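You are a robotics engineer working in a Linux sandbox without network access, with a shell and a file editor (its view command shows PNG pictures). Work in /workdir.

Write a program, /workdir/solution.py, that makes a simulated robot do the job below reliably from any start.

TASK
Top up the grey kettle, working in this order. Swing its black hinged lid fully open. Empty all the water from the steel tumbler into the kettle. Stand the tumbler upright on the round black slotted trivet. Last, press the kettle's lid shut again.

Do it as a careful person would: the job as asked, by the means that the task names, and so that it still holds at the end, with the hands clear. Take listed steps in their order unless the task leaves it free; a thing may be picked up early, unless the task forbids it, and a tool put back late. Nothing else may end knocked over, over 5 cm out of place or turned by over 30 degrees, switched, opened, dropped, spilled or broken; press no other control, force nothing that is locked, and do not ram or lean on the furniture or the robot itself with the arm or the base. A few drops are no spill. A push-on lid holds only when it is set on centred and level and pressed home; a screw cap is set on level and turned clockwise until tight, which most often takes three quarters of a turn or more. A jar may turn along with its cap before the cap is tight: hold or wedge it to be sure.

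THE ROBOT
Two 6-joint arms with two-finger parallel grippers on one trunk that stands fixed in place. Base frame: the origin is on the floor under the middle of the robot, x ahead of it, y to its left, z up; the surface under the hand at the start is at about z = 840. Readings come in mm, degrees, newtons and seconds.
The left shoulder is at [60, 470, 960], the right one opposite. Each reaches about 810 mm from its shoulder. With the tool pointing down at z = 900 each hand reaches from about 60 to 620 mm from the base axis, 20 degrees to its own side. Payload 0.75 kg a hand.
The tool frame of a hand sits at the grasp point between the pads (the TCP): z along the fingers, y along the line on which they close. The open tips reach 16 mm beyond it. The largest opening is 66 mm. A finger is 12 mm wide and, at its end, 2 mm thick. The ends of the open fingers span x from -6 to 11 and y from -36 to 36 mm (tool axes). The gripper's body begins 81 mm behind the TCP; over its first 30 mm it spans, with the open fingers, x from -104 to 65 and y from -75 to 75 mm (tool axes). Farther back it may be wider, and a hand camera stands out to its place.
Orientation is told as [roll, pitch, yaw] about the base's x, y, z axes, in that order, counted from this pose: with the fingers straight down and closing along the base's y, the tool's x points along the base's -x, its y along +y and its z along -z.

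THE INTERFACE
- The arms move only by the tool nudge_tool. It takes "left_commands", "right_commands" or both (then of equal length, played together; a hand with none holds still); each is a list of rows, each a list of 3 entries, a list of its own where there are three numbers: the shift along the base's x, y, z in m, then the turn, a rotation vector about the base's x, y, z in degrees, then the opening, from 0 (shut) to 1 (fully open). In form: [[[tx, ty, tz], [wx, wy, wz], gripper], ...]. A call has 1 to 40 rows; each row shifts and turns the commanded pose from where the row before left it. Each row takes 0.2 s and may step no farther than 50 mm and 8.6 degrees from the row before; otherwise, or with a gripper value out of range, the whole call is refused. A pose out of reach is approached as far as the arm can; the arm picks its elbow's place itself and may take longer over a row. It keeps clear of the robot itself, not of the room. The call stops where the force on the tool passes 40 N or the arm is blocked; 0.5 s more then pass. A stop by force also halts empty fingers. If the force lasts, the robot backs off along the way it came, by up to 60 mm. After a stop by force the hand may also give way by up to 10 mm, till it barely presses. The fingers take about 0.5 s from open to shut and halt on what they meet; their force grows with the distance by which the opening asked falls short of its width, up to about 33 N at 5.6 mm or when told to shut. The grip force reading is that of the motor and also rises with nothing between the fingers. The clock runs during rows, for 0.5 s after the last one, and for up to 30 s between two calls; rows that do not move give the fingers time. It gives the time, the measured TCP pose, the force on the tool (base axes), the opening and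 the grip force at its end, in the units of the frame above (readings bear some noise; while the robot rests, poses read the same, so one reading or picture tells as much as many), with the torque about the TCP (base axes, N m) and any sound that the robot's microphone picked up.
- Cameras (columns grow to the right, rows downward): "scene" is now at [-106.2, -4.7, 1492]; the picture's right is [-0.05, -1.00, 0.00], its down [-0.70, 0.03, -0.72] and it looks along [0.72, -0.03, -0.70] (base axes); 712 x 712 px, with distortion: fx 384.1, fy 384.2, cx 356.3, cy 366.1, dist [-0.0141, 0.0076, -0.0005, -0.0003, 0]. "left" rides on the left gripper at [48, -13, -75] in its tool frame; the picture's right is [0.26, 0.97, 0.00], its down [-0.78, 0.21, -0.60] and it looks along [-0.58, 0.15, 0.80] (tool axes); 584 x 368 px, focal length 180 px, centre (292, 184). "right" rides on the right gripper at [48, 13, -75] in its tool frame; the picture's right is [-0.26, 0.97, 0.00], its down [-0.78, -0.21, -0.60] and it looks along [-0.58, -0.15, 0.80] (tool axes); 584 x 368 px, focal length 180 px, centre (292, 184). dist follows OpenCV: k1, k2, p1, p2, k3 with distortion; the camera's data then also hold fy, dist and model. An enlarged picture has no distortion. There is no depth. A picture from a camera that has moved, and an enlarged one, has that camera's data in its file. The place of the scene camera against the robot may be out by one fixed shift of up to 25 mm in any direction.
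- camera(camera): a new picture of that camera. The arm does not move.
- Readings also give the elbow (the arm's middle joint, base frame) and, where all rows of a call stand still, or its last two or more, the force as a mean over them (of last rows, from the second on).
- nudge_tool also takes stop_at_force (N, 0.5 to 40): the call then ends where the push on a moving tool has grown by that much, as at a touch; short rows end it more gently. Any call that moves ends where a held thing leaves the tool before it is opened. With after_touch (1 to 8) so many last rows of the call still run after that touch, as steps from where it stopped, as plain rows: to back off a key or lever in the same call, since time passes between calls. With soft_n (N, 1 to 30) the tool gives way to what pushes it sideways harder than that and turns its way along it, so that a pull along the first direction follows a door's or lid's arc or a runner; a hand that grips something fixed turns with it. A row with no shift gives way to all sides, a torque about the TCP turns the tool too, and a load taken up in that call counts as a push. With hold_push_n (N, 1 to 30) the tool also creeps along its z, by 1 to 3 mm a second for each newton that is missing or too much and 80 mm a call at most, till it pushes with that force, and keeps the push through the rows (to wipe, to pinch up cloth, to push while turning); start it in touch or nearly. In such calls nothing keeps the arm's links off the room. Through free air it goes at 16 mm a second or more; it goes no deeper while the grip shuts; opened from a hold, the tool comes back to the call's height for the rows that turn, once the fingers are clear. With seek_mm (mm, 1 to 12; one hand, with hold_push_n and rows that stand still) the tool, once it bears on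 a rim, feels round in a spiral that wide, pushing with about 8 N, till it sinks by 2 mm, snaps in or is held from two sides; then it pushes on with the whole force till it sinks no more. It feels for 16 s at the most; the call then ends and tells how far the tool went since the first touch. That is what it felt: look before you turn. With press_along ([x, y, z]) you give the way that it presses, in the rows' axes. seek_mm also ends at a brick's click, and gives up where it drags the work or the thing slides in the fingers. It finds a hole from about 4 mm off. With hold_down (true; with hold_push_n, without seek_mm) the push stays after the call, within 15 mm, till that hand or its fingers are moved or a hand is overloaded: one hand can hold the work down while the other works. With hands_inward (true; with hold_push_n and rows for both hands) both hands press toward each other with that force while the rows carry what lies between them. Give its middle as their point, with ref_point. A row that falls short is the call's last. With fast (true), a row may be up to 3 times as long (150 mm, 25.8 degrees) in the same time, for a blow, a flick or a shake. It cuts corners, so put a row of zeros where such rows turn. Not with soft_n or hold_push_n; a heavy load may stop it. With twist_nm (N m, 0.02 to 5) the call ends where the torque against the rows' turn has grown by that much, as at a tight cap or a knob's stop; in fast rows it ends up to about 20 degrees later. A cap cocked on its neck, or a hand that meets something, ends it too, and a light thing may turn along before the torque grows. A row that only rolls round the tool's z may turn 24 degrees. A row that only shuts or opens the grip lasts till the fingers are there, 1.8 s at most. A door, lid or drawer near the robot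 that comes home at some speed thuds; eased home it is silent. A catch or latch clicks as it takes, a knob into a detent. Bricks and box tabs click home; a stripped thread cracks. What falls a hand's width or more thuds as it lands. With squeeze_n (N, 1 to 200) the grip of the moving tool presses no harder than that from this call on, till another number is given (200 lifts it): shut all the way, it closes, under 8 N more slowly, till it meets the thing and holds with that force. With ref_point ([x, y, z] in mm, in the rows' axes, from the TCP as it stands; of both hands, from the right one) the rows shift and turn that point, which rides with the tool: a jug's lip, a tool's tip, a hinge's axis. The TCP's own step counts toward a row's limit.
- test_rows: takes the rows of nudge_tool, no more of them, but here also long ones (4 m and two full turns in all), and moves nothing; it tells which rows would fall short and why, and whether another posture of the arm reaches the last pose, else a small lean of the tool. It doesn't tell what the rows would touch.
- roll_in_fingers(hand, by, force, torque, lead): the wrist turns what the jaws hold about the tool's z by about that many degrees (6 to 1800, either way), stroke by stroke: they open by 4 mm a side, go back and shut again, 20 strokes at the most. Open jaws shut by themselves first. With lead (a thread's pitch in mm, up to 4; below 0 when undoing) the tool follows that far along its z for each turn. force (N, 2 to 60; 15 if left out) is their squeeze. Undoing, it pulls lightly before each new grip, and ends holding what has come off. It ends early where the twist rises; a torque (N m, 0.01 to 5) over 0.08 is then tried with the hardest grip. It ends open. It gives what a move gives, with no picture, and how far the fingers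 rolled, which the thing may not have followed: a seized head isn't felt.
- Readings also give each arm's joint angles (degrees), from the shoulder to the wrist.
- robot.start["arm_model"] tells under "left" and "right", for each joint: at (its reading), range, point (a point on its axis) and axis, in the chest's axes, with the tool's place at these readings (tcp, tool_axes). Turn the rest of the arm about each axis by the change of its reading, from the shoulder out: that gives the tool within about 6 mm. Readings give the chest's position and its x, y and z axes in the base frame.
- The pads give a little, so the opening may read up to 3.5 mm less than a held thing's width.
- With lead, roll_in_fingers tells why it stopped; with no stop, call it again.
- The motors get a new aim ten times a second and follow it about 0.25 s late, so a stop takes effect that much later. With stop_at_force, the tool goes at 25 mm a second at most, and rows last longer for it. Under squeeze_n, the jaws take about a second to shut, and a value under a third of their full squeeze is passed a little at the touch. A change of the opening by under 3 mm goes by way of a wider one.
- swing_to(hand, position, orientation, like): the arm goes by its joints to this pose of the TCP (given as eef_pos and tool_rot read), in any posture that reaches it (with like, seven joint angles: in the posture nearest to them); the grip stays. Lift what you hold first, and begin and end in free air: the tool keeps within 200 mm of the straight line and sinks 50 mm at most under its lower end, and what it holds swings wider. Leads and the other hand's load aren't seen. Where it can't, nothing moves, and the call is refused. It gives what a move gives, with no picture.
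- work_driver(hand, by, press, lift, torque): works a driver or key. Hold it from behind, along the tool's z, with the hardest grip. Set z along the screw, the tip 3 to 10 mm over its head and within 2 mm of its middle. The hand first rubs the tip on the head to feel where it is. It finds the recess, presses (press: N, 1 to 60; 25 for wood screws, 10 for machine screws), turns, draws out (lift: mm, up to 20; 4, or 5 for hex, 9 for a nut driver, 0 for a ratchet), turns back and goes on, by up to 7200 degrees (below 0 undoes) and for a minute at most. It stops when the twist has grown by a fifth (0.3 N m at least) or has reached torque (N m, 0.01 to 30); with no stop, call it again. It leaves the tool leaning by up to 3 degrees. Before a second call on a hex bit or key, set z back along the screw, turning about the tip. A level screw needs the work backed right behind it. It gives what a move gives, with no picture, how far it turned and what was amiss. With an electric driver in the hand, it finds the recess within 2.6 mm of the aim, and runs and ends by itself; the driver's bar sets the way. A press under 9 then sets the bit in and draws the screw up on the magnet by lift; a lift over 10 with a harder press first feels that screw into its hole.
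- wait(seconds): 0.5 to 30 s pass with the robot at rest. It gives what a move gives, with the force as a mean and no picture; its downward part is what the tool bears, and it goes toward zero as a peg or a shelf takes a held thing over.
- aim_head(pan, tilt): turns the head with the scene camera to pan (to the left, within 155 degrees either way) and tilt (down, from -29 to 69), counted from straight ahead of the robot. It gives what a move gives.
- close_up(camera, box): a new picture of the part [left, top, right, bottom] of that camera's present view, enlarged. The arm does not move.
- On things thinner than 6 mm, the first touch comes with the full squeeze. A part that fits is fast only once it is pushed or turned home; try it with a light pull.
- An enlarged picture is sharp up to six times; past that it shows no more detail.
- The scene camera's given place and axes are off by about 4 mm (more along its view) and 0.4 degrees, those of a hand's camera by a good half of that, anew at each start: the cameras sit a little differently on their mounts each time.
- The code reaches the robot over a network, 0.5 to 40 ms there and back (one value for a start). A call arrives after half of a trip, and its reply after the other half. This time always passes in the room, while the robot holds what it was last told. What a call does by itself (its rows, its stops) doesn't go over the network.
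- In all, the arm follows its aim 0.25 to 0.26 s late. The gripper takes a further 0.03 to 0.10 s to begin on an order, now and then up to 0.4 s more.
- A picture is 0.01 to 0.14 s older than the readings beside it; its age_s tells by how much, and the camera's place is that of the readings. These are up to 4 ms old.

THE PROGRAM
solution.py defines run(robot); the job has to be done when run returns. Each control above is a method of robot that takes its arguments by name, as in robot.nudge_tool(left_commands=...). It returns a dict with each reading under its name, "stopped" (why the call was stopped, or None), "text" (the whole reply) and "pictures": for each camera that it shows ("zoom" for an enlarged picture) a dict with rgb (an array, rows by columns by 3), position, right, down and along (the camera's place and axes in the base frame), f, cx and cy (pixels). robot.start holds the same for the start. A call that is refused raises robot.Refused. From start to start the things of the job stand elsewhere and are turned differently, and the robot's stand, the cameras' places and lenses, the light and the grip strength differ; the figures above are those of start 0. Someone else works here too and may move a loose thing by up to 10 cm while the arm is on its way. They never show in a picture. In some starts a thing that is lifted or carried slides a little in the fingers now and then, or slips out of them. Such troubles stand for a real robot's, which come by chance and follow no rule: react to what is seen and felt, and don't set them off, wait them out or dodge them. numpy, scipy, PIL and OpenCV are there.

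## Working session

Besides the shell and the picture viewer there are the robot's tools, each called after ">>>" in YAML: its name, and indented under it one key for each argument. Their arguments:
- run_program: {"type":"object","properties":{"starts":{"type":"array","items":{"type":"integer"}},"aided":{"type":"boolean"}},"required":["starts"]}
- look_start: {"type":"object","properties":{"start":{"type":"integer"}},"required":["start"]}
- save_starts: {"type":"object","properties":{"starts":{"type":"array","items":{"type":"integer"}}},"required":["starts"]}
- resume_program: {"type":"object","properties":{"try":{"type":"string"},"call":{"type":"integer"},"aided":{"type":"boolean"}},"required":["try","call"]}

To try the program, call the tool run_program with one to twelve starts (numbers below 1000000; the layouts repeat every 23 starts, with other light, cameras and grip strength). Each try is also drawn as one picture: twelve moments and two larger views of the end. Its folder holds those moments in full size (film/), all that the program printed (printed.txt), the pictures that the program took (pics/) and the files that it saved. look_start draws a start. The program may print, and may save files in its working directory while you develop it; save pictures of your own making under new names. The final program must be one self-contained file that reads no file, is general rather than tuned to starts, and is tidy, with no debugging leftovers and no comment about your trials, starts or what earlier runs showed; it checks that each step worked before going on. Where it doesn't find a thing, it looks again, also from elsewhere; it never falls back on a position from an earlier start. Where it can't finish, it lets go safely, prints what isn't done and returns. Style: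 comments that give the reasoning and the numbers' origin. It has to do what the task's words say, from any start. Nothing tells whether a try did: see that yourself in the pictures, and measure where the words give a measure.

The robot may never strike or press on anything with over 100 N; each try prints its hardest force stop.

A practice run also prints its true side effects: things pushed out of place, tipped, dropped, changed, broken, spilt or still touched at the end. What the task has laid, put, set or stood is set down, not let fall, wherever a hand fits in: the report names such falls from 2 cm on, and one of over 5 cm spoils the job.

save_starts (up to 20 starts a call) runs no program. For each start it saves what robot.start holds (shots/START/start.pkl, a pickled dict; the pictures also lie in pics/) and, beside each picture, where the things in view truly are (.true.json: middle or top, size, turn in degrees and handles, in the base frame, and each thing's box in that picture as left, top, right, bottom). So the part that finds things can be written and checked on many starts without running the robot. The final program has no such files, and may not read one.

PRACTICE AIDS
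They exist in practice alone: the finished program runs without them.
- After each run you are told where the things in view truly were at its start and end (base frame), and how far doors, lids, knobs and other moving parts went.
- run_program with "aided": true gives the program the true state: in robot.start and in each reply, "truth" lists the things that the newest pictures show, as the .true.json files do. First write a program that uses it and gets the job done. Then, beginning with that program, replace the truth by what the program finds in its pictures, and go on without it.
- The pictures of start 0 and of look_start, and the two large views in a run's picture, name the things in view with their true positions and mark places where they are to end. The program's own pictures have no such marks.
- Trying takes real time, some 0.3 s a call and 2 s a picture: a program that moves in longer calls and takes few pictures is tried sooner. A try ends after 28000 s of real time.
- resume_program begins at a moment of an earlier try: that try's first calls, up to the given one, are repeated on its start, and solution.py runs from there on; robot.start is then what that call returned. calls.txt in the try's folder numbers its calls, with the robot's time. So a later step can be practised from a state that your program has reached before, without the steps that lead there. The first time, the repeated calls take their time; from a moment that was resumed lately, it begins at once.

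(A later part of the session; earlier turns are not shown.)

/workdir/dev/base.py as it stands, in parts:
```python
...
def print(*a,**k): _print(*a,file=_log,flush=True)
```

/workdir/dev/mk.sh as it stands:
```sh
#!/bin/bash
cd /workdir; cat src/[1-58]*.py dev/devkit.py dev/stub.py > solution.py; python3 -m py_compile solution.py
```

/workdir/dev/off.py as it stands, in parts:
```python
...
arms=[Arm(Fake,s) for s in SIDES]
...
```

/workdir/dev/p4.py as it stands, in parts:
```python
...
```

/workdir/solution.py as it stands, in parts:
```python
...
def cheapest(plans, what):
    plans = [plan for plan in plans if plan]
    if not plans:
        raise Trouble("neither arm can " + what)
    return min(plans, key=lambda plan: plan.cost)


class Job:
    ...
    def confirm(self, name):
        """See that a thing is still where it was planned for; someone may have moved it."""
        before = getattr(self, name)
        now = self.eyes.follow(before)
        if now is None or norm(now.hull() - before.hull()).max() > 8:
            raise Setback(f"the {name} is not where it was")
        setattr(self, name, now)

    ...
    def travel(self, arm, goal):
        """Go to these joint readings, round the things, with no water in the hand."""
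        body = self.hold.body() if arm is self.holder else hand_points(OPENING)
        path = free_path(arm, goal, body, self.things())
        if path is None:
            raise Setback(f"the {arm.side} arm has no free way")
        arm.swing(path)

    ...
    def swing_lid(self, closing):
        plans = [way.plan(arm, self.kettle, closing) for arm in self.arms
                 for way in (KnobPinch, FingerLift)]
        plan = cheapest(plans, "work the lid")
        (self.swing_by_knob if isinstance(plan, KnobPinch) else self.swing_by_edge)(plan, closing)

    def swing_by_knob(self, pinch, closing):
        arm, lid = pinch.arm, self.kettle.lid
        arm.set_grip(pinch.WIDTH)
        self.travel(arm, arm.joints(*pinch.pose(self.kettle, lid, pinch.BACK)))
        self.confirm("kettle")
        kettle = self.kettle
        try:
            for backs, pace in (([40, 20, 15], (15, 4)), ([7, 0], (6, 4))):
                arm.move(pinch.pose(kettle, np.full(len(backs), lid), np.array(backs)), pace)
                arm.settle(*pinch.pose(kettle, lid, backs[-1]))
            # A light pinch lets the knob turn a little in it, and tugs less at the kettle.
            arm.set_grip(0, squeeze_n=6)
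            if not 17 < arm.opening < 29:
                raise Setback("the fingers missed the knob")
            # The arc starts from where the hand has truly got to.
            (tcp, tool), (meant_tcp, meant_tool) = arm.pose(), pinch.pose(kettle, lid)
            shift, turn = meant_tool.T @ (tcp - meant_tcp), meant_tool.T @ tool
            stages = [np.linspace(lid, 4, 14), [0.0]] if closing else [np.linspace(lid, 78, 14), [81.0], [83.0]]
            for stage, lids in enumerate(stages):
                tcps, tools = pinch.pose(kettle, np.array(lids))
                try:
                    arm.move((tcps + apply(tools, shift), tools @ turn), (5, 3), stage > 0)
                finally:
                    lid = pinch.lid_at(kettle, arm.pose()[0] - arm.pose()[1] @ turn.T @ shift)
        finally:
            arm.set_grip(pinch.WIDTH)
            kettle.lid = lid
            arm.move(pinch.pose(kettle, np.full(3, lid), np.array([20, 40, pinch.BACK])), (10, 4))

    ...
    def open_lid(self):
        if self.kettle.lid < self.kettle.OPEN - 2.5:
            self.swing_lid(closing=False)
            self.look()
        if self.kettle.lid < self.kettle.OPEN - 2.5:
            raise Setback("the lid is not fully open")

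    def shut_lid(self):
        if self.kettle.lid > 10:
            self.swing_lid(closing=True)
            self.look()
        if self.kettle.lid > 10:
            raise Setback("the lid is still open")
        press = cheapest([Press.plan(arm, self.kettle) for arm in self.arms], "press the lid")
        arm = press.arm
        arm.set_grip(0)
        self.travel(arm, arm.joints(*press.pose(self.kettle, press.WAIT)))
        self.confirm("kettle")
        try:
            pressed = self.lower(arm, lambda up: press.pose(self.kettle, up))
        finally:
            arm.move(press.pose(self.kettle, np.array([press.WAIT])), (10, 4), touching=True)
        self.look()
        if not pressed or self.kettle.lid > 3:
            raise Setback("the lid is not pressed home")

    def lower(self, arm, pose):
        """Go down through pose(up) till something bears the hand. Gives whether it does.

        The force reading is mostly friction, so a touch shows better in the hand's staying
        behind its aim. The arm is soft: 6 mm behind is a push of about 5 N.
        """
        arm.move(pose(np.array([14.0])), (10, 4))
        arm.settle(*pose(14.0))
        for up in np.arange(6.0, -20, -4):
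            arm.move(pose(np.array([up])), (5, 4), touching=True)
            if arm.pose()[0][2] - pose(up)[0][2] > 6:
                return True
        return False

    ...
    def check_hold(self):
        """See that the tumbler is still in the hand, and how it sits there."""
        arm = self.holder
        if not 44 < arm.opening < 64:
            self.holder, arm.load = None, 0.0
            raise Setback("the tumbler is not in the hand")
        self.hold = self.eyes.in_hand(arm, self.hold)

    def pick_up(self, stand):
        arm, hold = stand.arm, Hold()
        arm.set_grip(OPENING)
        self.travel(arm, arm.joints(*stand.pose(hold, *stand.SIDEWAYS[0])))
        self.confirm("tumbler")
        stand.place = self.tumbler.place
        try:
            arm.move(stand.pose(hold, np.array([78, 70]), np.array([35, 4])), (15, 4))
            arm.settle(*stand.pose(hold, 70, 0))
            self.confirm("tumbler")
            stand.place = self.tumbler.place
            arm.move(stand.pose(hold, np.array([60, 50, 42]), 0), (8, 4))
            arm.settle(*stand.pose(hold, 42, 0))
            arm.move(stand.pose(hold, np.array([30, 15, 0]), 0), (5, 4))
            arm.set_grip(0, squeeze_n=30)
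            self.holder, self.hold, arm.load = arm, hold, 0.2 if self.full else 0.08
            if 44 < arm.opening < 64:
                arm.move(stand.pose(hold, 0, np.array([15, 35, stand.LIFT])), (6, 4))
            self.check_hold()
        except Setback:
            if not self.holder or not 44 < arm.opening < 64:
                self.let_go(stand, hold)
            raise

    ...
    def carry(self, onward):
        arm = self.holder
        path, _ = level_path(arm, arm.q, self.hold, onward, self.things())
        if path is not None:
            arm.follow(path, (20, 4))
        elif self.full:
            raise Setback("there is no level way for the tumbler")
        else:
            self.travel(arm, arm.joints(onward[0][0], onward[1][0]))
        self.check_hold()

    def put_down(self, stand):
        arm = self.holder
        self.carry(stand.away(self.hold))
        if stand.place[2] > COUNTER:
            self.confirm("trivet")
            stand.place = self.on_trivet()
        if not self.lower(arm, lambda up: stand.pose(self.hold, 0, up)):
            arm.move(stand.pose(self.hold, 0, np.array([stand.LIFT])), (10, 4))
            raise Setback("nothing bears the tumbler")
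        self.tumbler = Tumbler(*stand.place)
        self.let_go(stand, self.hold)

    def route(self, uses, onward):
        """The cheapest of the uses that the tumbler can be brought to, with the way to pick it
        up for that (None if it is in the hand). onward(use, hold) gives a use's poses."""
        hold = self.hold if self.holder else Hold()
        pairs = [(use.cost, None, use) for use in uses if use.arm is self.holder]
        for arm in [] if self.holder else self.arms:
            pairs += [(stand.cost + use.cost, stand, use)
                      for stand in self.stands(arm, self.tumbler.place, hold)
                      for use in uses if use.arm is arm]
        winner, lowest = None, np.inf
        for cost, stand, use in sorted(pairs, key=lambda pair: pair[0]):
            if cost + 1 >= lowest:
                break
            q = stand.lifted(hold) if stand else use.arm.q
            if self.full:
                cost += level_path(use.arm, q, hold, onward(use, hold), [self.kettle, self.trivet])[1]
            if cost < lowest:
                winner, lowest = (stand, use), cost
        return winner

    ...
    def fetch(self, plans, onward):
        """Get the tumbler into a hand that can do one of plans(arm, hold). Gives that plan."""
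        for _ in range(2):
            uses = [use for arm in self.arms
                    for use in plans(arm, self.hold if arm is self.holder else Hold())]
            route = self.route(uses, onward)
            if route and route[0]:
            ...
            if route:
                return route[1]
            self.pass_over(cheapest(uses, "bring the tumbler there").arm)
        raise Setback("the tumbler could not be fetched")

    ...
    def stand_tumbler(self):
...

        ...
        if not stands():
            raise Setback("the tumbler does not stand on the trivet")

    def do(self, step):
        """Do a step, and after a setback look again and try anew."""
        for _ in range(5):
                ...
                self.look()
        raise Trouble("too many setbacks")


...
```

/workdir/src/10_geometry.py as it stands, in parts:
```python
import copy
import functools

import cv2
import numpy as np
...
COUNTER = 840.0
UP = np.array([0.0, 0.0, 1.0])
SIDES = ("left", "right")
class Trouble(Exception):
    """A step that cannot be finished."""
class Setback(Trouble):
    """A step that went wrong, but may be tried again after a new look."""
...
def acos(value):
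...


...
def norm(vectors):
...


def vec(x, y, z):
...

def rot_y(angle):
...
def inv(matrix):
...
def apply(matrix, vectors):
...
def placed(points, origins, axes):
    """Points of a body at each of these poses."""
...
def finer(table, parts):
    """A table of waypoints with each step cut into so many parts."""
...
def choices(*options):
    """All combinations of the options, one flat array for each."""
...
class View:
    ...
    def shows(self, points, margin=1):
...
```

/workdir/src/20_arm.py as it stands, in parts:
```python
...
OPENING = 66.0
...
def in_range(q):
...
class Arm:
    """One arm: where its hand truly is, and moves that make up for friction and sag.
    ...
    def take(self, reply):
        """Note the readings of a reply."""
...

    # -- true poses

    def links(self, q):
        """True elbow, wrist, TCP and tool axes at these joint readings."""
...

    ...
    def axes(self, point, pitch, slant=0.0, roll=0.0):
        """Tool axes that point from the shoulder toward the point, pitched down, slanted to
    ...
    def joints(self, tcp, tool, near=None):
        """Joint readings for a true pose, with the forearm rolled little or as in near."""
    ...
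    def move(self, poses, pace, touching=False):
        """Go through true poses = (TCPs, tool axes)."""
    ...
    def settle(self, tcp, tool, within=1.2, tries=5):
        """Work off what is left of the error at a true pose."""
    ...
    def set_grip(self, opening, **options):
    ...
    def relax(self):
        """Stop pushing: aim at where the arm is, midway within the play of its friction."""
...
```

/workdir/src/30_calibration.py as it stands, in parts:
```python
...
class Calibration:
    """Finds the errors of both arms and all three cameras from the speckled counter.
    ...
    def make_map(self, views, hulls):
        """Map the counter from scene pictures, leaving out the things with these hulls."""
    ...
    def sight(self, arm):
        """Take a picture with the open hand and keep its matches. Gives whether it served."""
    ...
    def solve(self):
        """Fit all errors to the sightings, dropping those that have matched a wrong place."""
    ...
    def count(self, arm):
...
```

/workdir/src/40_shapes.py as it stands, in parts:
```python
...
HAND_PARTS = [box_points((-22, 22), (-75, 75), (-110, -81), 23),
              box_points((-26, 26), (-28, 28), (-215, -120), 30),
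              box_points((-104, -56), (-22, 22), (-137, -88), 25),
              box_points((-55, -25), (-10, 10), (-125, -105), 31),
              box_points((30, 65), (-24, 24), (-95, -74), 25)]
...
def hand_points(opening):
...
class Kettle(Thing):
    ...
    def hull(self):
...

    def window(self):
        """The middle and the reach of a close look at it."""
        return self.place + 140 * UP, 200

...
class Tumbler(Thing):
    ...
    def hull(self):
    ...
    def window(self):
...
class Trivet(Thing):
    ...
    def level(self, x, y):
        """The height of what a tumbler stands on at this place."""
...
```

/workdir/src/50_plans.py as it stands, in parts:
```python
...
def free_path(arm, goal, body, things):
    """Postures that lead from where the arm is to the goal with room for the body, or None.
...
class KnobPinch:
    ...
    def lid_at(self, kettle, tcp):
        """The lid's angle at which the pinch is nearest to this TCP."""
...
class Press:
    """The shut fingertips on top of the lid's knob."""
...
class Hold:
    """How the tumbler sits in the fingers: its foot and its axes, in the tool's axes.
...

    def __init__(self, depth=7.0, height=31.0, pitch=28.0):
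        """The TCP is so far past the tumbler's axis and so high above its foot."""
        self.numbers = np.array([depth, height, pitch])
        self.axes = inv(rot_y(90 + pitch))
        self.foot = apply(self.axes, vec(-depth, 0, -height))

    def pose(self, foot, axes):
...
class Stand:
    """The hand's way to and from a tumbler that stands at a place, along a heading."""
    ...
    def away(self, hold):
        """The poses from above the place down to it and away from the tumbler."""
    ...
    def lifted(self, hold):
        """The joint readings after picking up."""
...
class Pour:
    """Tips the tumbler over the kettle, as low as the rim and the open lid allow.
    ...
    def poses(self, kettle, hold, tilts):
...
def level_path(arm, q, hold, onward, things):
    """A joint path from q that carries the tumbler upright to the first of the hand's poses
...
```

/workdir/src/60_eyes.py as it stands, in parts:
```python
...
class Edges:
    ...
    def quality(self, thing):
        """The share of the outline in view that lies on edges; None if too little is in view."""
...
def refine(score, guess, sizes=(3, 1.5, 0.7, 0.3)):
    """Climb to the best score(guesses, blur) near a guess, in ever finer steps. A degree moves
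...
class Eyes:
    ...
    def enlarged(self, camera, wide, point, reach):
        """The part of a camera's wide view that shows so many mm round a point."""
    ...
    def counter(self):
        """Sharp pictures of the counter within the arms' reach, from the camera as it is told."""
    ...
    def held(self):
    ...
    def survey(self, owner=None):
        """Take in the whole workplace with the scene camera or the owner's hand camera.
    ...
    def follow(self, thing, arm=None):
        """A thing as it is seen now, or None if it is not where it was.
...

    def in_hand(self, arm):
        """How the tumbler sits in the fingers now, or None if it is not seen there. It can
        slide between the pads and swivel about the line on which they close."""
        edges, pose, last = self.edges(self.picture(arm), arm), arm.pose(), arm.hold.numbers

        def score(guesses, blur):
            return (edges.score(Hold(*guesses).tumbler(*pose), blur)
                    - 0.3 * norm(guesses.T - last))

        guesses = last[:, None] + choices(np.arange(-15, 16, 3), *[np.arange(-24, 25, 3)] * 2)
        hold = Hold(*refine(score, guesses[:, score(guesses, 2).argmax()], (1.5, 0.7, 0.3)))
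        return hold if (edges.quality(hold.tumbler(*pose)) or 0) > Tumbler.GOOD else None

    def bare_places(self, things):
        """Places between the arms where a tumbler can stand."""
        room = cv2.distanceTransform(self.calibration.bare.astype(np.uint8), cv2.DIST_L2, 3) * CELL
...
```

```bash
cd /workdir && python3 - <<'EOF'
s=open('src/60_eyes.py').read()
a=s.index("    def in_hand("); b=s.index("    def bare_places(")
s=s[:a]+'''    def in_hand(self, arm):
        """How the tumbler sits in the fingers now; as before, where too little of it shows.
        It can slide between the pads and swivel about the line on which they close."""
        pose, last = arm.pose(), arm.hold.numbers
        edges = self.edges(self.enlarged("scene", self.scene, *arm.hold.tumbler(*pose).window()))

        def score(guesses, blur):
            change = norm((guesses.T - last) * [1, 1, 1, 3])
            return edges.score(Hold(*guesses).tumbler(*pose), blur) - 0.3 * change

        guesses = last[:, None] + choices(np.arange(-15, 16, 3), *[np.arange(-24, 25, 3)] * 2, [0])
        hold = Hold(*refine(score, guesses[:, score(guesses, 2.5).argmax()], (1.5, 0.7, 0.3)))
        return hold if (edges.quality(hold.tumbler(*pose)) or 0) > 0.42 else arm.hold

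'''+s[b:]
open('src/60_eyes.py','w').write(s)
s=open('src/40_shapes.py').read()
s=s.replace('''    def window(self):
        return self.place + 50 * UP, 130''','''    def window(self):
        return self.place + 50 * self.axes[:, 2], 130''')
open('src/40_shapes.py','w').write(s)
s=open('src/50_plans.py').read()
s=s.replace('''    def __init__(self, depth=7.0, height=31.0, pitch=28.0):
        """The TCP is so far past the tumbler's axis and so high above its foot."""
        self.numbers = np.array([depth, height, pitch])
        self.axes = inv(rot_y(90 + pitch))
        self.foot = apply(self.axes, vec(-depth, 0, -height))
''','''    def __init__(self, depth=7.0, height=37.0, pitch=31.0, aside=0.0):
        """The TCP is so far past the tumbler's axis, above its foot and to its side."""
        self.numbers = np.array([depth, height, pitch, aside])
        self.axes = inv(rot_y(90 + pitch))
        self.foot = apply(self.axes, -vec(depth, aside, height))

    def for_standing(self):
        """After a slide the hand camera may hang lower than the tumbler's foot. The hand must
        then pitch more, and set the tumbler down leaning by a few degrees."""
        hold = self
        while ((np.vstack(HAND_PARTS) - hold.foot) @ hold.axes)[:, 2].min() < 6:
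            hold = Hold(*hold.numbers + [0, 0, 1, 0])
        return hold
''')
open('src/50_plans.py','w').write(s)
EOF
cat > src/80_job.py <<'EOF'


# ------------------------------------------------------------------ the job

def cheapest(plans, what):
    plans = [plan for plan in plans if plan]
    if not plans:
        raise Trouble("neither arm can " + what)
    return min(plans, key=lambda plan: plan.cost)


class Job:
    # The left arm's postures for the calibration. They turn every joint far both ways, and
    # show the hand camera much of the counter from above the things on it.
    POSTURES = np.array([[-27.0, -8, 82, 0, 106, 0], [-57, -4, 79, 0, 71, 60],
                         [-57, -4, 79, 0, 71, -60], [-35, -44, 141, 0, 49, 0],
                         [-26, -36, 124, -137, -48, -115], [7, -6, 106, -97, 66, -104],
                         [7, 29, 52, -70, 113, -12], [8, 9, 76, 7, 55, 148],
                         [-44, 18, 51, 72, 103, 140], [-62, 12, 59, 138, -58, 86],
                         [2, -5, 100, 105, -83, 128]])
    # Its posture for a look at the middle of the counter with the hand camera, from 400 mm up.
    LOOKOUT = np.array([-50.0, -8, 74, 0, 100, 180])

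    def __init__(self, robot):
        self.robot = robot
        self.arms = [Arm(robot, side) for side in SIDES]
        self.calibration = Calibration(self.arms)
        self.eyes = Eyes(robot, self.arms, self.calibration)
        self.kettle = self.tumbler = self.trivet = None
        self.full = True

    @property
    def holder(self):
        return next((arm for arm in self.arms if arm.hold), None)

    # -- looking

    def things(self):
        """What stands on the counter, as last seen."""
        return [thing for thing in (self.kettle, self.trivet, None if self.holder else self.tumbler)
                if thing]

    def spot(self, names, owner=None):
        """Look for these things with one camera. Gives the names of those that it misses."""
        def tumbler(x, y):
            return Tumbler(x, y, self.trivet.level(x, y) if self.trivet else COUNTER)

        find, missing = self.eyes.survey(owner), []
        for name in names:
            # The kettle's rim looks like the trivet and its handle like the tumbler.
            hidden = self.eyes.held() + ([self.kettle] if self.kettle and name != "kettle" else [])
            thing = find(dict(kettle=Kettle, trivet=Trivet, tumbler=tumbler)[name], hidden)
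            if thing:
                setattr(self, name, thing)
            else:
                missing.append(name)
        return missing

    def look(self):
        """Find all the things anew, with the hands out of the way. What the scene camera
        misses is looked for from above, with the hand cameras."""
        self.park()
        missing = self.spot(["kettle", "trivet"] + ([] if self.holder else ["tumbler"]))
        for arm in self.arms:
            if missing and not arm.hold:
                self.travel(arm, arm.like_left(self.LOOKOUT))
                missing = self.spot(missing, arm)
                self.park()
        if missing:
            raise Setback("not found: " + ", ".join(missing))

    def confirm(self, name, arm=None):
        """See that a thing is still where it was planned for; someone may have moved it."""
        before = getattr(self, name)
        now = self.eyes.follow(before, arm)
        if now is None:
            self.spot([name])               # so that the arm gets round it on its way back
            if name == "kettle":
                self.kettle.lid = before.lid
            raise Setback(f"the {name} is not where it was")
        setattr(self, name, now)

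    # -- moving

    def travel(self, arm, goal):
        """Go to these joint readings, round the things, with no water in the hand."""
        body = arm.hold.body() if arm.hold else hand_points(OPENING)
        path = free_path(arm, goal, body, self.things())
        if path is None:
            raise Setback(f"the {arm.side} arm has no free way")
        arm.swing(path)

    def park(self):
        for arm in self.arms:
            if arm.hold:
                self.carry(arm.hold.pose(arm.shoulder + [[380, 0, 40]], np.eye(3)[None]))
            elif abs(arm.q - arm.home).max() > 3:
                self.travel(arm, arm.home)

    def calibrate(self):
        self.look()
        if not self.calibration.sightings:
            self.calibration.make_map(self.eyes.counter(), [thing.hull() for thing in self.things()])
        # Seven postures settle an arm's errors. If too few serve, they are tried turned aside.
        for turn, arm in itertools.product((0, -10, 10), self.arms):
            for posture in self.POSTURES if self.calibration.count(arm) < 7 else []:
                goal = arm.like_left(posture + [turn, 0, 0, 0, 0, 0])
                path = free_path(arm, goal, hand_points(OPENING), self.things())
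                if path is not None:
                    arm.swing(path)
                    arm.take(self.robot.wait(seconds=1))    # the joints creep on for a moment
                    self.calibration.sight(arm)
            self.park()
        self.calibration.solve()
        if min(self.calibration.count(arm) for arm in self.arms) < 5:
            raise Trouble("the hand cameras do not find the counter's pattern")
        self.look()

    # -- the lid

    def swing_lid(self, closing):
        if self.holder:
            self.set_aside(self.holder)
        plans = [way.plan(arm, self.kettle, closing) for arm in self.arms
                 for way in (KnobPinch, FingerLift)]
        plan = cheapest(plans, "work the lid")
        (self.swing_by_knob if isinstance(plan, KnobPinch) else self.swing_by_edge)(plan, closing)
        self.look()

    def swing_by_knob(self, pinch, closing):
        arm, lid = pinch.arm, self.kettle.lid
        arm.set_grip(pinch.WIDTH)
        self.travel(arm, arm.joints(*pinch.pose(self.kettle, lid, pinch.BACK)))
        self.confirm("kettle", arm)
        kettle = self.kettle
        try:
            for backs, pace in (([40, 20, 15], (15, 4)), ([7, 0], (6, 4))):
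                arm.move(pinch.pose(kettle, np.full(len(backs), lid), np.array(backs)), pace)
                arm.settle(*pinch.pose(kettle, lid, backs[-1]))
            # A light pinch lets the knob turn a little in it, and tugs less at the kettle.
            arm.set_grip(0, squeeze_n=6)
            if not 17 < arm.opening < 29:
                raise Setback("the fingers missed the knob")
            # The arc starts from where the hand has truly got to.
            (tcp, tool), (meant_tcp, meant_tool) = arm.pose(), pinch.pose(kettle, lid)
            shift, turn = meant_tool.T @ (tcp - meant_tcp), meant_tool.T @ tool
            stages = [np.linspace(lid, 4, 14), [0.0]] if closing else [np.linspace(lid, 78, 14), [81.0], [83.0]]
            for stage, lids in enumerate(stages):
                tcps, tools = pinch.pose(kettle, np.array(lids))
                try:
                    arm.move((tcps + apply(tools, shift), tools @ turn), (5, 3), stage > 0)
                finally:
                    lid = pinch.lid_at(kettle, arm.pose()[0] - arm.pose()[1] @ turn.T @ shift)
        finally:
            arm.set_grip(pinch.WIDTH)
            kettle.lid = lid
            arm.move(pinch.pose(kettle, np.full(3, lid), np.array([20, 40, pinch.BACK])), (10, 4))

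    def swing_by_edge(self, lift, closing):
        arm, tables = lift.arm, lift.SHUTS if closing else lift.OPENS
        near, swing, off = [np.array(table, float) for table in tables.values()]
        arm.set_grip(near[0, 4])
        self.travel(arm, arm.joints(*lift.pose(self.kettle, near[0])))
        self.confirm("kettle", arm)
        kettle = self.kettle
        for rows, pace in ((near[:2], (15, 4)), (near[1:], (5, 3))):
            arm.move(lift.pose(kettle, finer(rows, 3)), pace)
            arm.settle(*lift.pose(kettle, rows[-1]))
        if not closing:
            swing = np.vstack([swing, swing[-1] + [4, 0, 0, 0, 0], swing[-1] + [7, 0, 0, 0, 0]])
        for rows in zip(swing, swing[1:]):
            arm.grip = rows[1][4] / OPENING
            arm.move(lift.pose(kettle, finer(rows, 2)[1:]), (4, 3), touching=True)
        kettle.lid = off[-1, 0]
        arm.move(lift.pose(kettle, finer(off, 3)[1:]), (6, 3), touching=True)

    def open_lid(self):
        # The lid's angle is seen to a degree, but only to three where the lid faces the camera.
        for short in (1.5, 3, 4):
            if self.kettle.lid > self.kettle.OPEN - short:
                return
            self.swing_lid(closing=False)
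        raise Setback("the lid is not fully open")

    def shut_lid(self):
        if self.kettle.lid > 10:
            self.swing_lid(closing=True)
        if self.kettle.lid > 10:
            raise Setback("the lid is still open")
        press = cheapest([Press.plan(arm, self.kettle) for arm in self.arms], "press the lid")
        arm = press.arm
        arm.set_grip(0)
        self.travel(arm, arm.joints(*press.pose(self.kettle, press.WAIT)))
        self.confirm("kettle")
        try:
            pressed = self.lower(arm, lambda up: press.pose(self.kettle, up))
        finally:
            arm.move(press.pose(self.kettle, np.array([press.WAIT])), (10, 4), touching=True)
        self.look()
        if not pressed or self.kettle.lid > 3:
            raise Setback("the lid is not pressed home")

    def lower(self, arm, pose):
        """Go down through pose(up) till something bears the hand. Gives whether it does.

        The force reading is mostly friction, so a touch shows better in the hand's staying
        behind its aim. The arm is soft: 6 mm behind is a push of about 5 N.
        """
        arm.move(pose(np.array([14.0])), (10, 4))
        arm.settle(*pose(14.0))
        for up in np.arange(6.0, -20, -4):
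            arm.move(pose(np.array([up])), (5, 4), touching=True)
            if arm.pose()[0][2] - pose(up)[0][2] > 6:
                return True
        return False

    # -- the tumbler

    def stands(self, arm, place, hold):
        under = self.trivet.level(*place[:2]) > COUNTER
        return Stand.plans(arm, place, hold, [self.kettle] + ([] if under else [self.trivet]))[:4]

    def on_trivet(self):
        return self.trivet.place + Trivet.HEIGHT * UP

    def check_hold(self, arm):
        """See that the tumbler is still in the hand, and how it sits there."""
        if not arm.grips_tumbler():
            arm.hold, arm.load = None, 0.0
            raise Setback("the tumbler has slipped out of the hand")
        arm.hold = self.eyes.in_hand(arm)

    def pick_up(self, stand):
        arm, hold = stand.arm, Hold()
        arm.set_grip(OPENING)
        self.travel(arm, arm.joints(*stand.pose(hold, *stand.SIDEWAYS[0])))
        self.confirm("tumbler")
        stand.place = self.tumbler.place
        arm.move(stand.pose(hold, np.array([78, 70]), np.array([35, 4])), (15, 4))
        arm.settle(*stand.pose(hold, 70, 0))
        self.confirm("tumbler", arm)
        stand.place = self.tumbler.place
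        try:
            arm.move(stand.pose(hold, np.array([60, 50, 42]), 0), (8, 4))
            arm.settle(*stand.pose(hold, 42, 0))
            arm.move(stand.pose(hold, np.array([30, 15, 0]), 0), (5, 4))
            arm.set_grip(0, squeeze_n=30)
            if not arm.grips_tumbler():
                raise Setback("the fingers missed the tumbler")
        except Setback:
            self.let_go(stand, hold)
            raise
        arm.hold, arm.load = hold, 0.2 if self.full else 0.08
        arm.move(stand.pose(hold, 0, np.array([15, 35, stand.LIFT])), (6, 4))
        self.check_hold(arm)

    def let_go(self, stand, hold):
        arm = stand.arm
        arm.relax()
        arm.set_grip(OPENING)
        arm.hold, arm.load = None, 0.0
        arm.move(stand.pose(hold, np.array([20, 45, 70, 85]), np.array([0, 0, 5, 70])), (8, 4))

    def carry(self, onward):
        """Bring the tumbler to the first of these poses of the hand."""
        arm = self.holder
        path, _ = level_path(arm, arm.q, arm.hold, onward, self.things())
        if path is not None:
            arm.follow(path, (20, 4))
        elif self.full:
            raise Setback("there is no level way for the tumbler")
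        else:
            self.travel(arm, arm.joints(onward[0][0], onward[1][0]))
        self.check_hold(arm)

    def put_down(self, stand):
        arm = stand.arm
        self.carry(stand.away(arm.hold))
        if stand.place[2] > COUNTER:
            self.confirm("trivet")
            stand.place = self.on_trivet()
        hold = arm.hold.for_standing()
        if not self.lower(arm, lambda up: stand.pose(hold, 0, up)):
            arm.move(stand.pose(hold, 0, np.array([stand.LIFT])), (10, 4))
            raise Setback("nothing bears the tumbler")
        self.tumbler = Tumbler(*stand.place)
        self.let_go(stand, hold)
        self.look()

    def route(self, uses, onward):
        """The cheapest of the uses that the tumbler can be brought to, with the way to pick it
        up for that (None if it is in the hand). onward(use, hold) gives a use's poses."""
        hold = self.holder.hold if self.holder else Hold()
        pairs = [(use.cost, None, use) for use in uses if use.arm.hold]
        for arm in [] if self.holder else self.arms:
            pairs += [(stand.cost + use.cost, stand, use)
                      for stand in self.stands(arm, self.tumbler.place, hold)
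                      for use in uses if use.arm is arm]
        winner, lowest = None, np.inf
        for cost, stand, use in sorted(pairs, key=lambda pair: pair[0]):
            if cost + 1 >= lowest:
                break
            q = stand.lifted(hold) if stand else use.arm.q
            if self.full:
                cost += level_path(use.arm, q, hold, onward(use, hold), [self.kettle, self.trivet])[1]
            if cost < lowest:
                winner, lowest = (stand, use), cost
        return winner

    def set_aside(self, giver, taker=None):
        """Stand the tumbler on bare counter, where the taker or else the giver can take it."""
        uses = []
        for place in self.eyes.bare_places([self.kettle, self.trivet]):
            takes = self.stands(taker or giver, place, Hold())
            for stand in self.stands(giver, place, giver.hold or Hold())[:2] if takes else []:
                stand.cost += takes[0].cost
                uses.append(stand)
        route = self.route(sorted(uses, key=lambda use: use.cost)[:8], Stand.away)
        if not route:
            raise Trouble("there is no place to stand the tumbler meanwhile")
        if route[0]:
            self.pick_up(route[0])
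        self.put_down(route[1])

    def fetch(self, plans, onward):
        """Get the tumbler into a hand that can do one of plans(arm, hold). Gives that plan."""
        for _ in range(2):
            uses = [use for arm in self.arms for use in plans(arm, arm.hold or Hold())]
            route = self.route(uses, onward)
            if route and route[0]:
                self.pick_up(route[0])
                route = self.route(plans(self.holder, self.holder.hold), onward)
            if route:
                return route[1]
            taker = cheapest(uses, "bring the tumbler there").arm
            self.set_aside(self.holder or self.arms[taker is self.arms[0]], taker)
        raise Setback("the tumbler could not be fetched")

    def empty_tumbler(self):
        def plans(arm, hold):
            pours = Pour.plans(arm, self.kettle, hold)
            # An arm that cannot reach the trivet afterwards has to pass the tumbler on.
            puts = [stand.cost for stand in self.stands(arm, self.on_trivet(), hold)]
            for pour in pours:
                pour.cost += min(puts + [4])
            return pours

        def onward(pour, hold):
            return pour.poses(self.kettle, hold, pour.TILTS)

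        def tilt():
            return acos(arm.hold.tumbler(*arm.pose()).axes[2, 2])

        def tip(start, end, pace):
            arm.move(pour.poses(kettle, arm.hold, np.linspace(start, end, 12)), pace)

        if self.kettle.lid < 70:
            self.open_lid()
        pour = self.fetch(plans, onward)
        arm = self.holder
        self.carry(onward(pour, arm.hold))
        self.confirm("kettle")
        kettle = self.kettle
        try:
            tip(0, pour.FLOWING, (12, 4))
            self.check_hold(arm)
            self.confirm("kettle")
            arm.settle(*pour.poses(kettle, arm.hold, pour.FLOWING), within=2)
            # Tipped by 8 degrees a second, it gives a thin stream that does not splash.
            tip(pour.FLOWING, 75, (6, 1.6))
            arm.load = 0.12
            tip(75, pour.TILTS[-1], (8, 2))
            arm.load = 0.08
            arm.take(self.robot.wait(seconds=2))
            self.check_hold(arm)
            # Its wall flares outward, so no water can stay once its axis is past level.
            if tilt() < 98:
                raise Setback("the tumbler has not tipped far enough")
            self.full = False
        finally:
            if arm.hold:
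                tip(tilt(), 0, (14, 4))

    def stand_tumbler(self):
        def stands():
            return not self.holder and norm(self.tumbler.place - self.on_trivet()) < 35

        if not stands():
            self.put_down(self.fetch(lambda arm, hold: self.stands(arm, self.on_trivet(), hold), Stand.away))
        if not stands():
            raise Setback("the tumbler does not stand on the trivet")

    # -- the whole

    def do(self, step):
        """Do a step, and after a setback look again and try anew."""
        for attempt in range(6):
            try:
                if attempt:
                    self.look()
                return step()
            except Setback as setback:
                print("Setback:", setback)
        raise Trouble("too many setbacks")

    def withdraw(self):
        """Stand the tumbler down if it is in a hand, and take the hands away."""
        try:
            if self.holder:
                self.set_aside(self.holder)
            self.park()
        except (Trouble, self.robot.Refused) as trouble:
            print("The hands are not clear:", trouble)


def run(robot):
    job = Job(robot)
    steps = [(job.calibrate, "finding the things"), (job.open_lid, "opening the lid"),
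             (job.empty_tumbler, "emptying the tumbler into the kettle"),
             (job.stand_tumbler, "standing the tumbler on the trivet"),
             (job.shut_lid, "pressing the lid shut")]
    for index, (step, _) in enumerate(steps):
        try:
            job.do(step)
        except (Trouble, robot.Refused) as trouble:
            print(f"Stopped: {trouble}. Not done:", ", ".join(name for _, name in steps[index:]))
            job.withdraw()
            return
    print("Done.")
EOF
python3 - <<'EOF'
def sub(f,a,b):
    s=open(f).read(); assert s.count(a)==1,(f,a,s.count(a)); open(f,'w').write(s.replace(a,b))
sub('/workdir/src/10_geometry.py','import functools\n','import functools\nimport itertools\n')
sub('/workdir/src/20_arm.py','''    # -- true poses
''','''    def grips_tumbler(self):
        """Shut on the tumbler, the fingers read 50 to 64 mm, by how high they hold it."""
        return 44 < self.opening < 65

    def like_left(self, posture):
        """This arm's mirror image of a posture of the left arm."""
        return posture * np.where([1, 0, 0, 1, 0, 1], -self.sign, 1)

    # -- true poses
''')
EOF
cat > dev/p7.py <<'EOF'
exec(open('/workdir/dev/off.py').read())
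a=arms[0]
for p in list(Job.POSTURES)+[Job.LOOKOUT,a.home]:
    e,w,tcp,tool=a.links(p); P=placed(hand_points(66),tcp,tool); print(p,tcp,'lowest',P[:,2].min().round(),'camera looks',tool@[-.58,.15,.8]*10, in_range(p))
EOF
python3 dev/p7.py; python3 dev/p4.py | cut -c1-230
```

```text
[-27.  -8.  82.   0. 106.   0.] [ 332.3  331.2 1148.4] lowest 1131.0 camera looks [ 5.8 -1.3 -8. ] True
[-57.  -4.  79.   0.  71.  60.] [ 299.6  101.  1175.5] lowest 1142.0 camera looks [ 0.7 -9.  -4.3] True
[-57.  -4.  79.   0.  71. -60.] [ 299.6  101.  1175.5] lowest 1142.0 camera looks [ 8.  -1.7 -5.7] True
[-35. -44. 141.   0.  49.   0.] [ 259.8  330.1 1015.1] lowest 997.0 camera looks [ 8.5 -4.1 -3.4] True
[ -26.  -36.  124. -137.  -48. -115.] [ 382.1  425.5 1144.4] lowest 1108.0 camera looks [ 7.1 -4.6 -5.3] True
[   7.   -6.  106.  -97.   66. -104.] [ 486.2  339.9 1220.3] lowest 1112.0 camera looks [ 1.  -9.  -4.2] True
[  7.  29.  52. -70. 113. -12.] [ 504.5  350.5 1166.1] lowest 1124.0 camera looks [ 3.6 -7.6 -5.4] True
[  8.   9.  76.   7.  55. 148.] [ 585.   563.9 1121.4] lowest 1099.0 camera looks [ 2.5 -2.9 -9.2] True
[-44.  18.  51.  72. 103. 140.] [ 482.8  319.  1262.2] lowest 1201.0 camera looks [ 1.9  5.4 -8.2] True
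[-62.  12.  59. 138. -58.  86.] [ 216.   -64.7 1254.2] lowest 1208.0 camera looks [ 1.8 -5.4 -8.2] True
[  2.  -5. 100. 105. -83. 128.] [ 418.3  290.9 1184.7] lowest 1114.0 camera looks [ 2.9 -5.9 -7.6] True
[-50.  -8.  74.   0. 100. 180.] [ 278.3  209.8 1193.6] lowest 1177.0 camera looks [-3.5  1.9 -9.2] False
[ -0.1 -19.3  90.8   0.1 108.9  -0.1] [ 300.2  469.9 1158.3] lowest 1141.0 camera looks [ 5.7  1.5 -8. ] True
0 1.4  | l pick 0.0 s0 pour 4.0 s20 a60 d25 aim13,-14 h109-98 e57 put - carry 1.0 | r pick 0.0 s0 pour 1.6 s-10 a75 d25 aim6,0 h57-91 e70 put 0.0 s0 carry 1.0 0.9
1 0.7  | l pick 0.3 s0 pour 0.9 s-20 a90 d0 aim6,0 h67-63 e84 put - carry 1.6 | r pick 0.7 s36 pour 3.5 s20 a-90 d-25 aim0,18 h67-102 e54 put 0.0 s0 carry 1.9 1.0
2 1.3  | l pick 1.0 s36 pour 1.8 s40 a60 d25 aim6,0 h58-67 e74 put - carry 2.3 | r pick 0.3 s-24 pour 1.2 s10 a-75 d-25 aim6,0 h57-73 e68 put 0.7 s36 carry 1.1 1.6
3 0.8  | l pick 0.0 s0 pour 5.1 s20 a60 d25 aim0,-18 h105-95 e46 put - carry 1.1 | r pick 0.0 s0 pour 2.5 s-20 a90 d25 aim6,0 h66-105 e55 put 0.6 s36 carry 1.0 1.3
4 0.8  | l pick - pour 2.3 s40 a60 d0 aim6,0 h60-95 e66 put - | r pick 0.7 s36 pour 1.3 s-10 a75 d25 aim6,0 h57-73 e60 put 0.0 s0 carry 1.3 0.8
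5 0.8  | l pick 0.0 s0 pour 1.9 s-10 a75 d25 aim6,0 h63-100 e65 put - carry 0.9 | r pick 0.0 s0 pour 1.7 s-20 a90 d0 aim20,0 h61-56 e60 put 0.3 s24 carry 1.1 inf
6 0.8  | l pick 0.0 s0 pour 0.9 s20 a-90 d0 aim6,0 h67-64 e94 put - carry 1.2 | r pick 0.0 s0 pour 4.8 s-10 a-90 d0 aim13,14 h63-108 e47 put 0.6 s36 carry 1.2 2.0
7 0.7  | l pick 0.0 s0 pour 1.0 s10 a-75 d-25 aim6,0 h57-59 e64 put - carry 1.2 | r pick 0.3 s-24 pour 6.0 s-20 a-75 d0 aim0,18 h72-100 e39 put 0.7 s36 carry 1.6 2.2
8 0.4  | l pick 0.0 s0 pour 6.9 s-10 a-75 d0 aim0,18 h151-136 e46 put - carry 2.0 | r pick 0.0 s0 pour - put 0.3 s-24
9 0.4  | l pick 0.0 s0 pour 2.3 s40 a60 d25 aim6,0 h58-95 e72 put - carry 1.8 | r pick 0.3 s24 pour - put 0.0 s0
10 0.5  | l pick 0.1 s0 pour 1.2 s20 a75 d25 aim6,0 h57-59 e67 put - carry 1.5 | r pick 0.8 s-36 pour - put 0.0 s0
11 0.5  | l pick 0.4 s24 pour 0.9 s-20 a90 d0 aim6,0 h67-64 e100 put 0.6 s0 carry 1.2 1.9 | r pick 0.0 s0 pour - put 0.0 s0
12 0.5  | l pick 0.3 s-24 pour 2.4 s40 a60 d0 aim6,0 h60-95 e58 put 0.0 s0 carry 1.5 1.3 | r pick 0.0 s0 pour - put 0.0 s0
13 0.6  | l pick 0.0 s0 pour 1.8 s-20 a90 d0 aim6,0 h66-108 e59 put 0.0 s0 carry 0.8 1.3 | r pick 0.4 s-24 pour - put 0.0 s0
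14 0.4  | l pick 0.0 s0 pour 5.1 s20 a60 d25 aim0,-18 h114-102 e50 put 0.0 s0 carry 1.4 1.6 | r pick 0.3 s-24 pour - put 0.3 s0
15 0.8  | l pick 0.3 s24 pour 2.4 s40 a60 d25 aim6,0 h71-95 e61 put - carry 1.0 | r pick 0.3 s-24 pour 1.0 s-10 a75 d25 aim6,0 h57-59 e64 put 0.6 s36 carry 0.9 1.5
16 0.8  | l pick 0.3 s24 pour 3.6 s30 a60 d25 aim13,-14 h104-98 e65 put - carry 1.0 | r pick 0.6 s-36 pour 1.6 s-10 a75 d25 aim6,0 h57-88 e76 put 1.2 s-48 carry 1.4 1.7
17 1.0  | l pick 0.3 s12 pour 1.9 s-10 a60 d25 aim6,0 h58-95 e87 put - carry 1.2 | r pick 0.8 s36 pour 1.2 s10 a-75 d-25 aim6,0 h58-73 e71 put 0.0 s0 carry 1.2 1.2
18 0.6  | l pick 0.0 s0 pour 9.2 s10 a-90 d0 aim0,18 h164-161 e40 put - carry 1.8 | r pick 0.0 s0 pour - put 0.0 s0
19 0.9  | l pick 0.0 s0 pour 0.9 s20 a-90 d0 aim6,0 h67-63 e96 put - carry 1.4 | r pick 0.7 s-36 pour 3.1 s-20 a-75 d0 aim0,18 h69-100 e60 put 1.1 s-36 carry 1.0 1.5
20 0.9  | l pick 0.0 s0 pour 1.8 s40 a60 d25 aim6,0 h58-67 e74 put - carry 1.5 | r pick 0.2 s0 pour 1.7 s20 a-90 d0 aim13,14 h63-53 e59 put 0.3 s-24 carry 0.8 inf
21 0.9  | l pick 0.0 s0 pour 1.1 s-20 a90 d0 aim6,0 h67-87 e72 put - carry 1.0 | r pick 0.3 s0 pour 2.7 s20 a-90 d-25 aim6,0 h66-108 e53 put 0.3 s0 carry 0.8 1.3
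22 0.9  | l pick 0.0 s0 pour 1.3 s20 a75 d25 aim6,0 h58-73 e72 put - carry 1.0 | r pick 0.0 s0 pour 4.7 s10 a-90 d0 aim13,14 h66-56 e39 put 0.0 s0 carry 0.8 1.3
```

```bash
cd /workdir && ls && wc -l src/* && cat mk.sh && cat src/10_geometry.py src/20_arm.py
```

```text
__pycache__
dev
pics
runs
shots
solution.py
src
start0
  150 src/10_geometry.py
  257 src/20_arm.py
  146 src/30_calibration.py
  248 src/40_shapes.py
  382 src/50_plans.py
  214 src/60_eyes.py
  429 src/80_job.py
 1826 totalcat: mk.sh: No such file or directory
```

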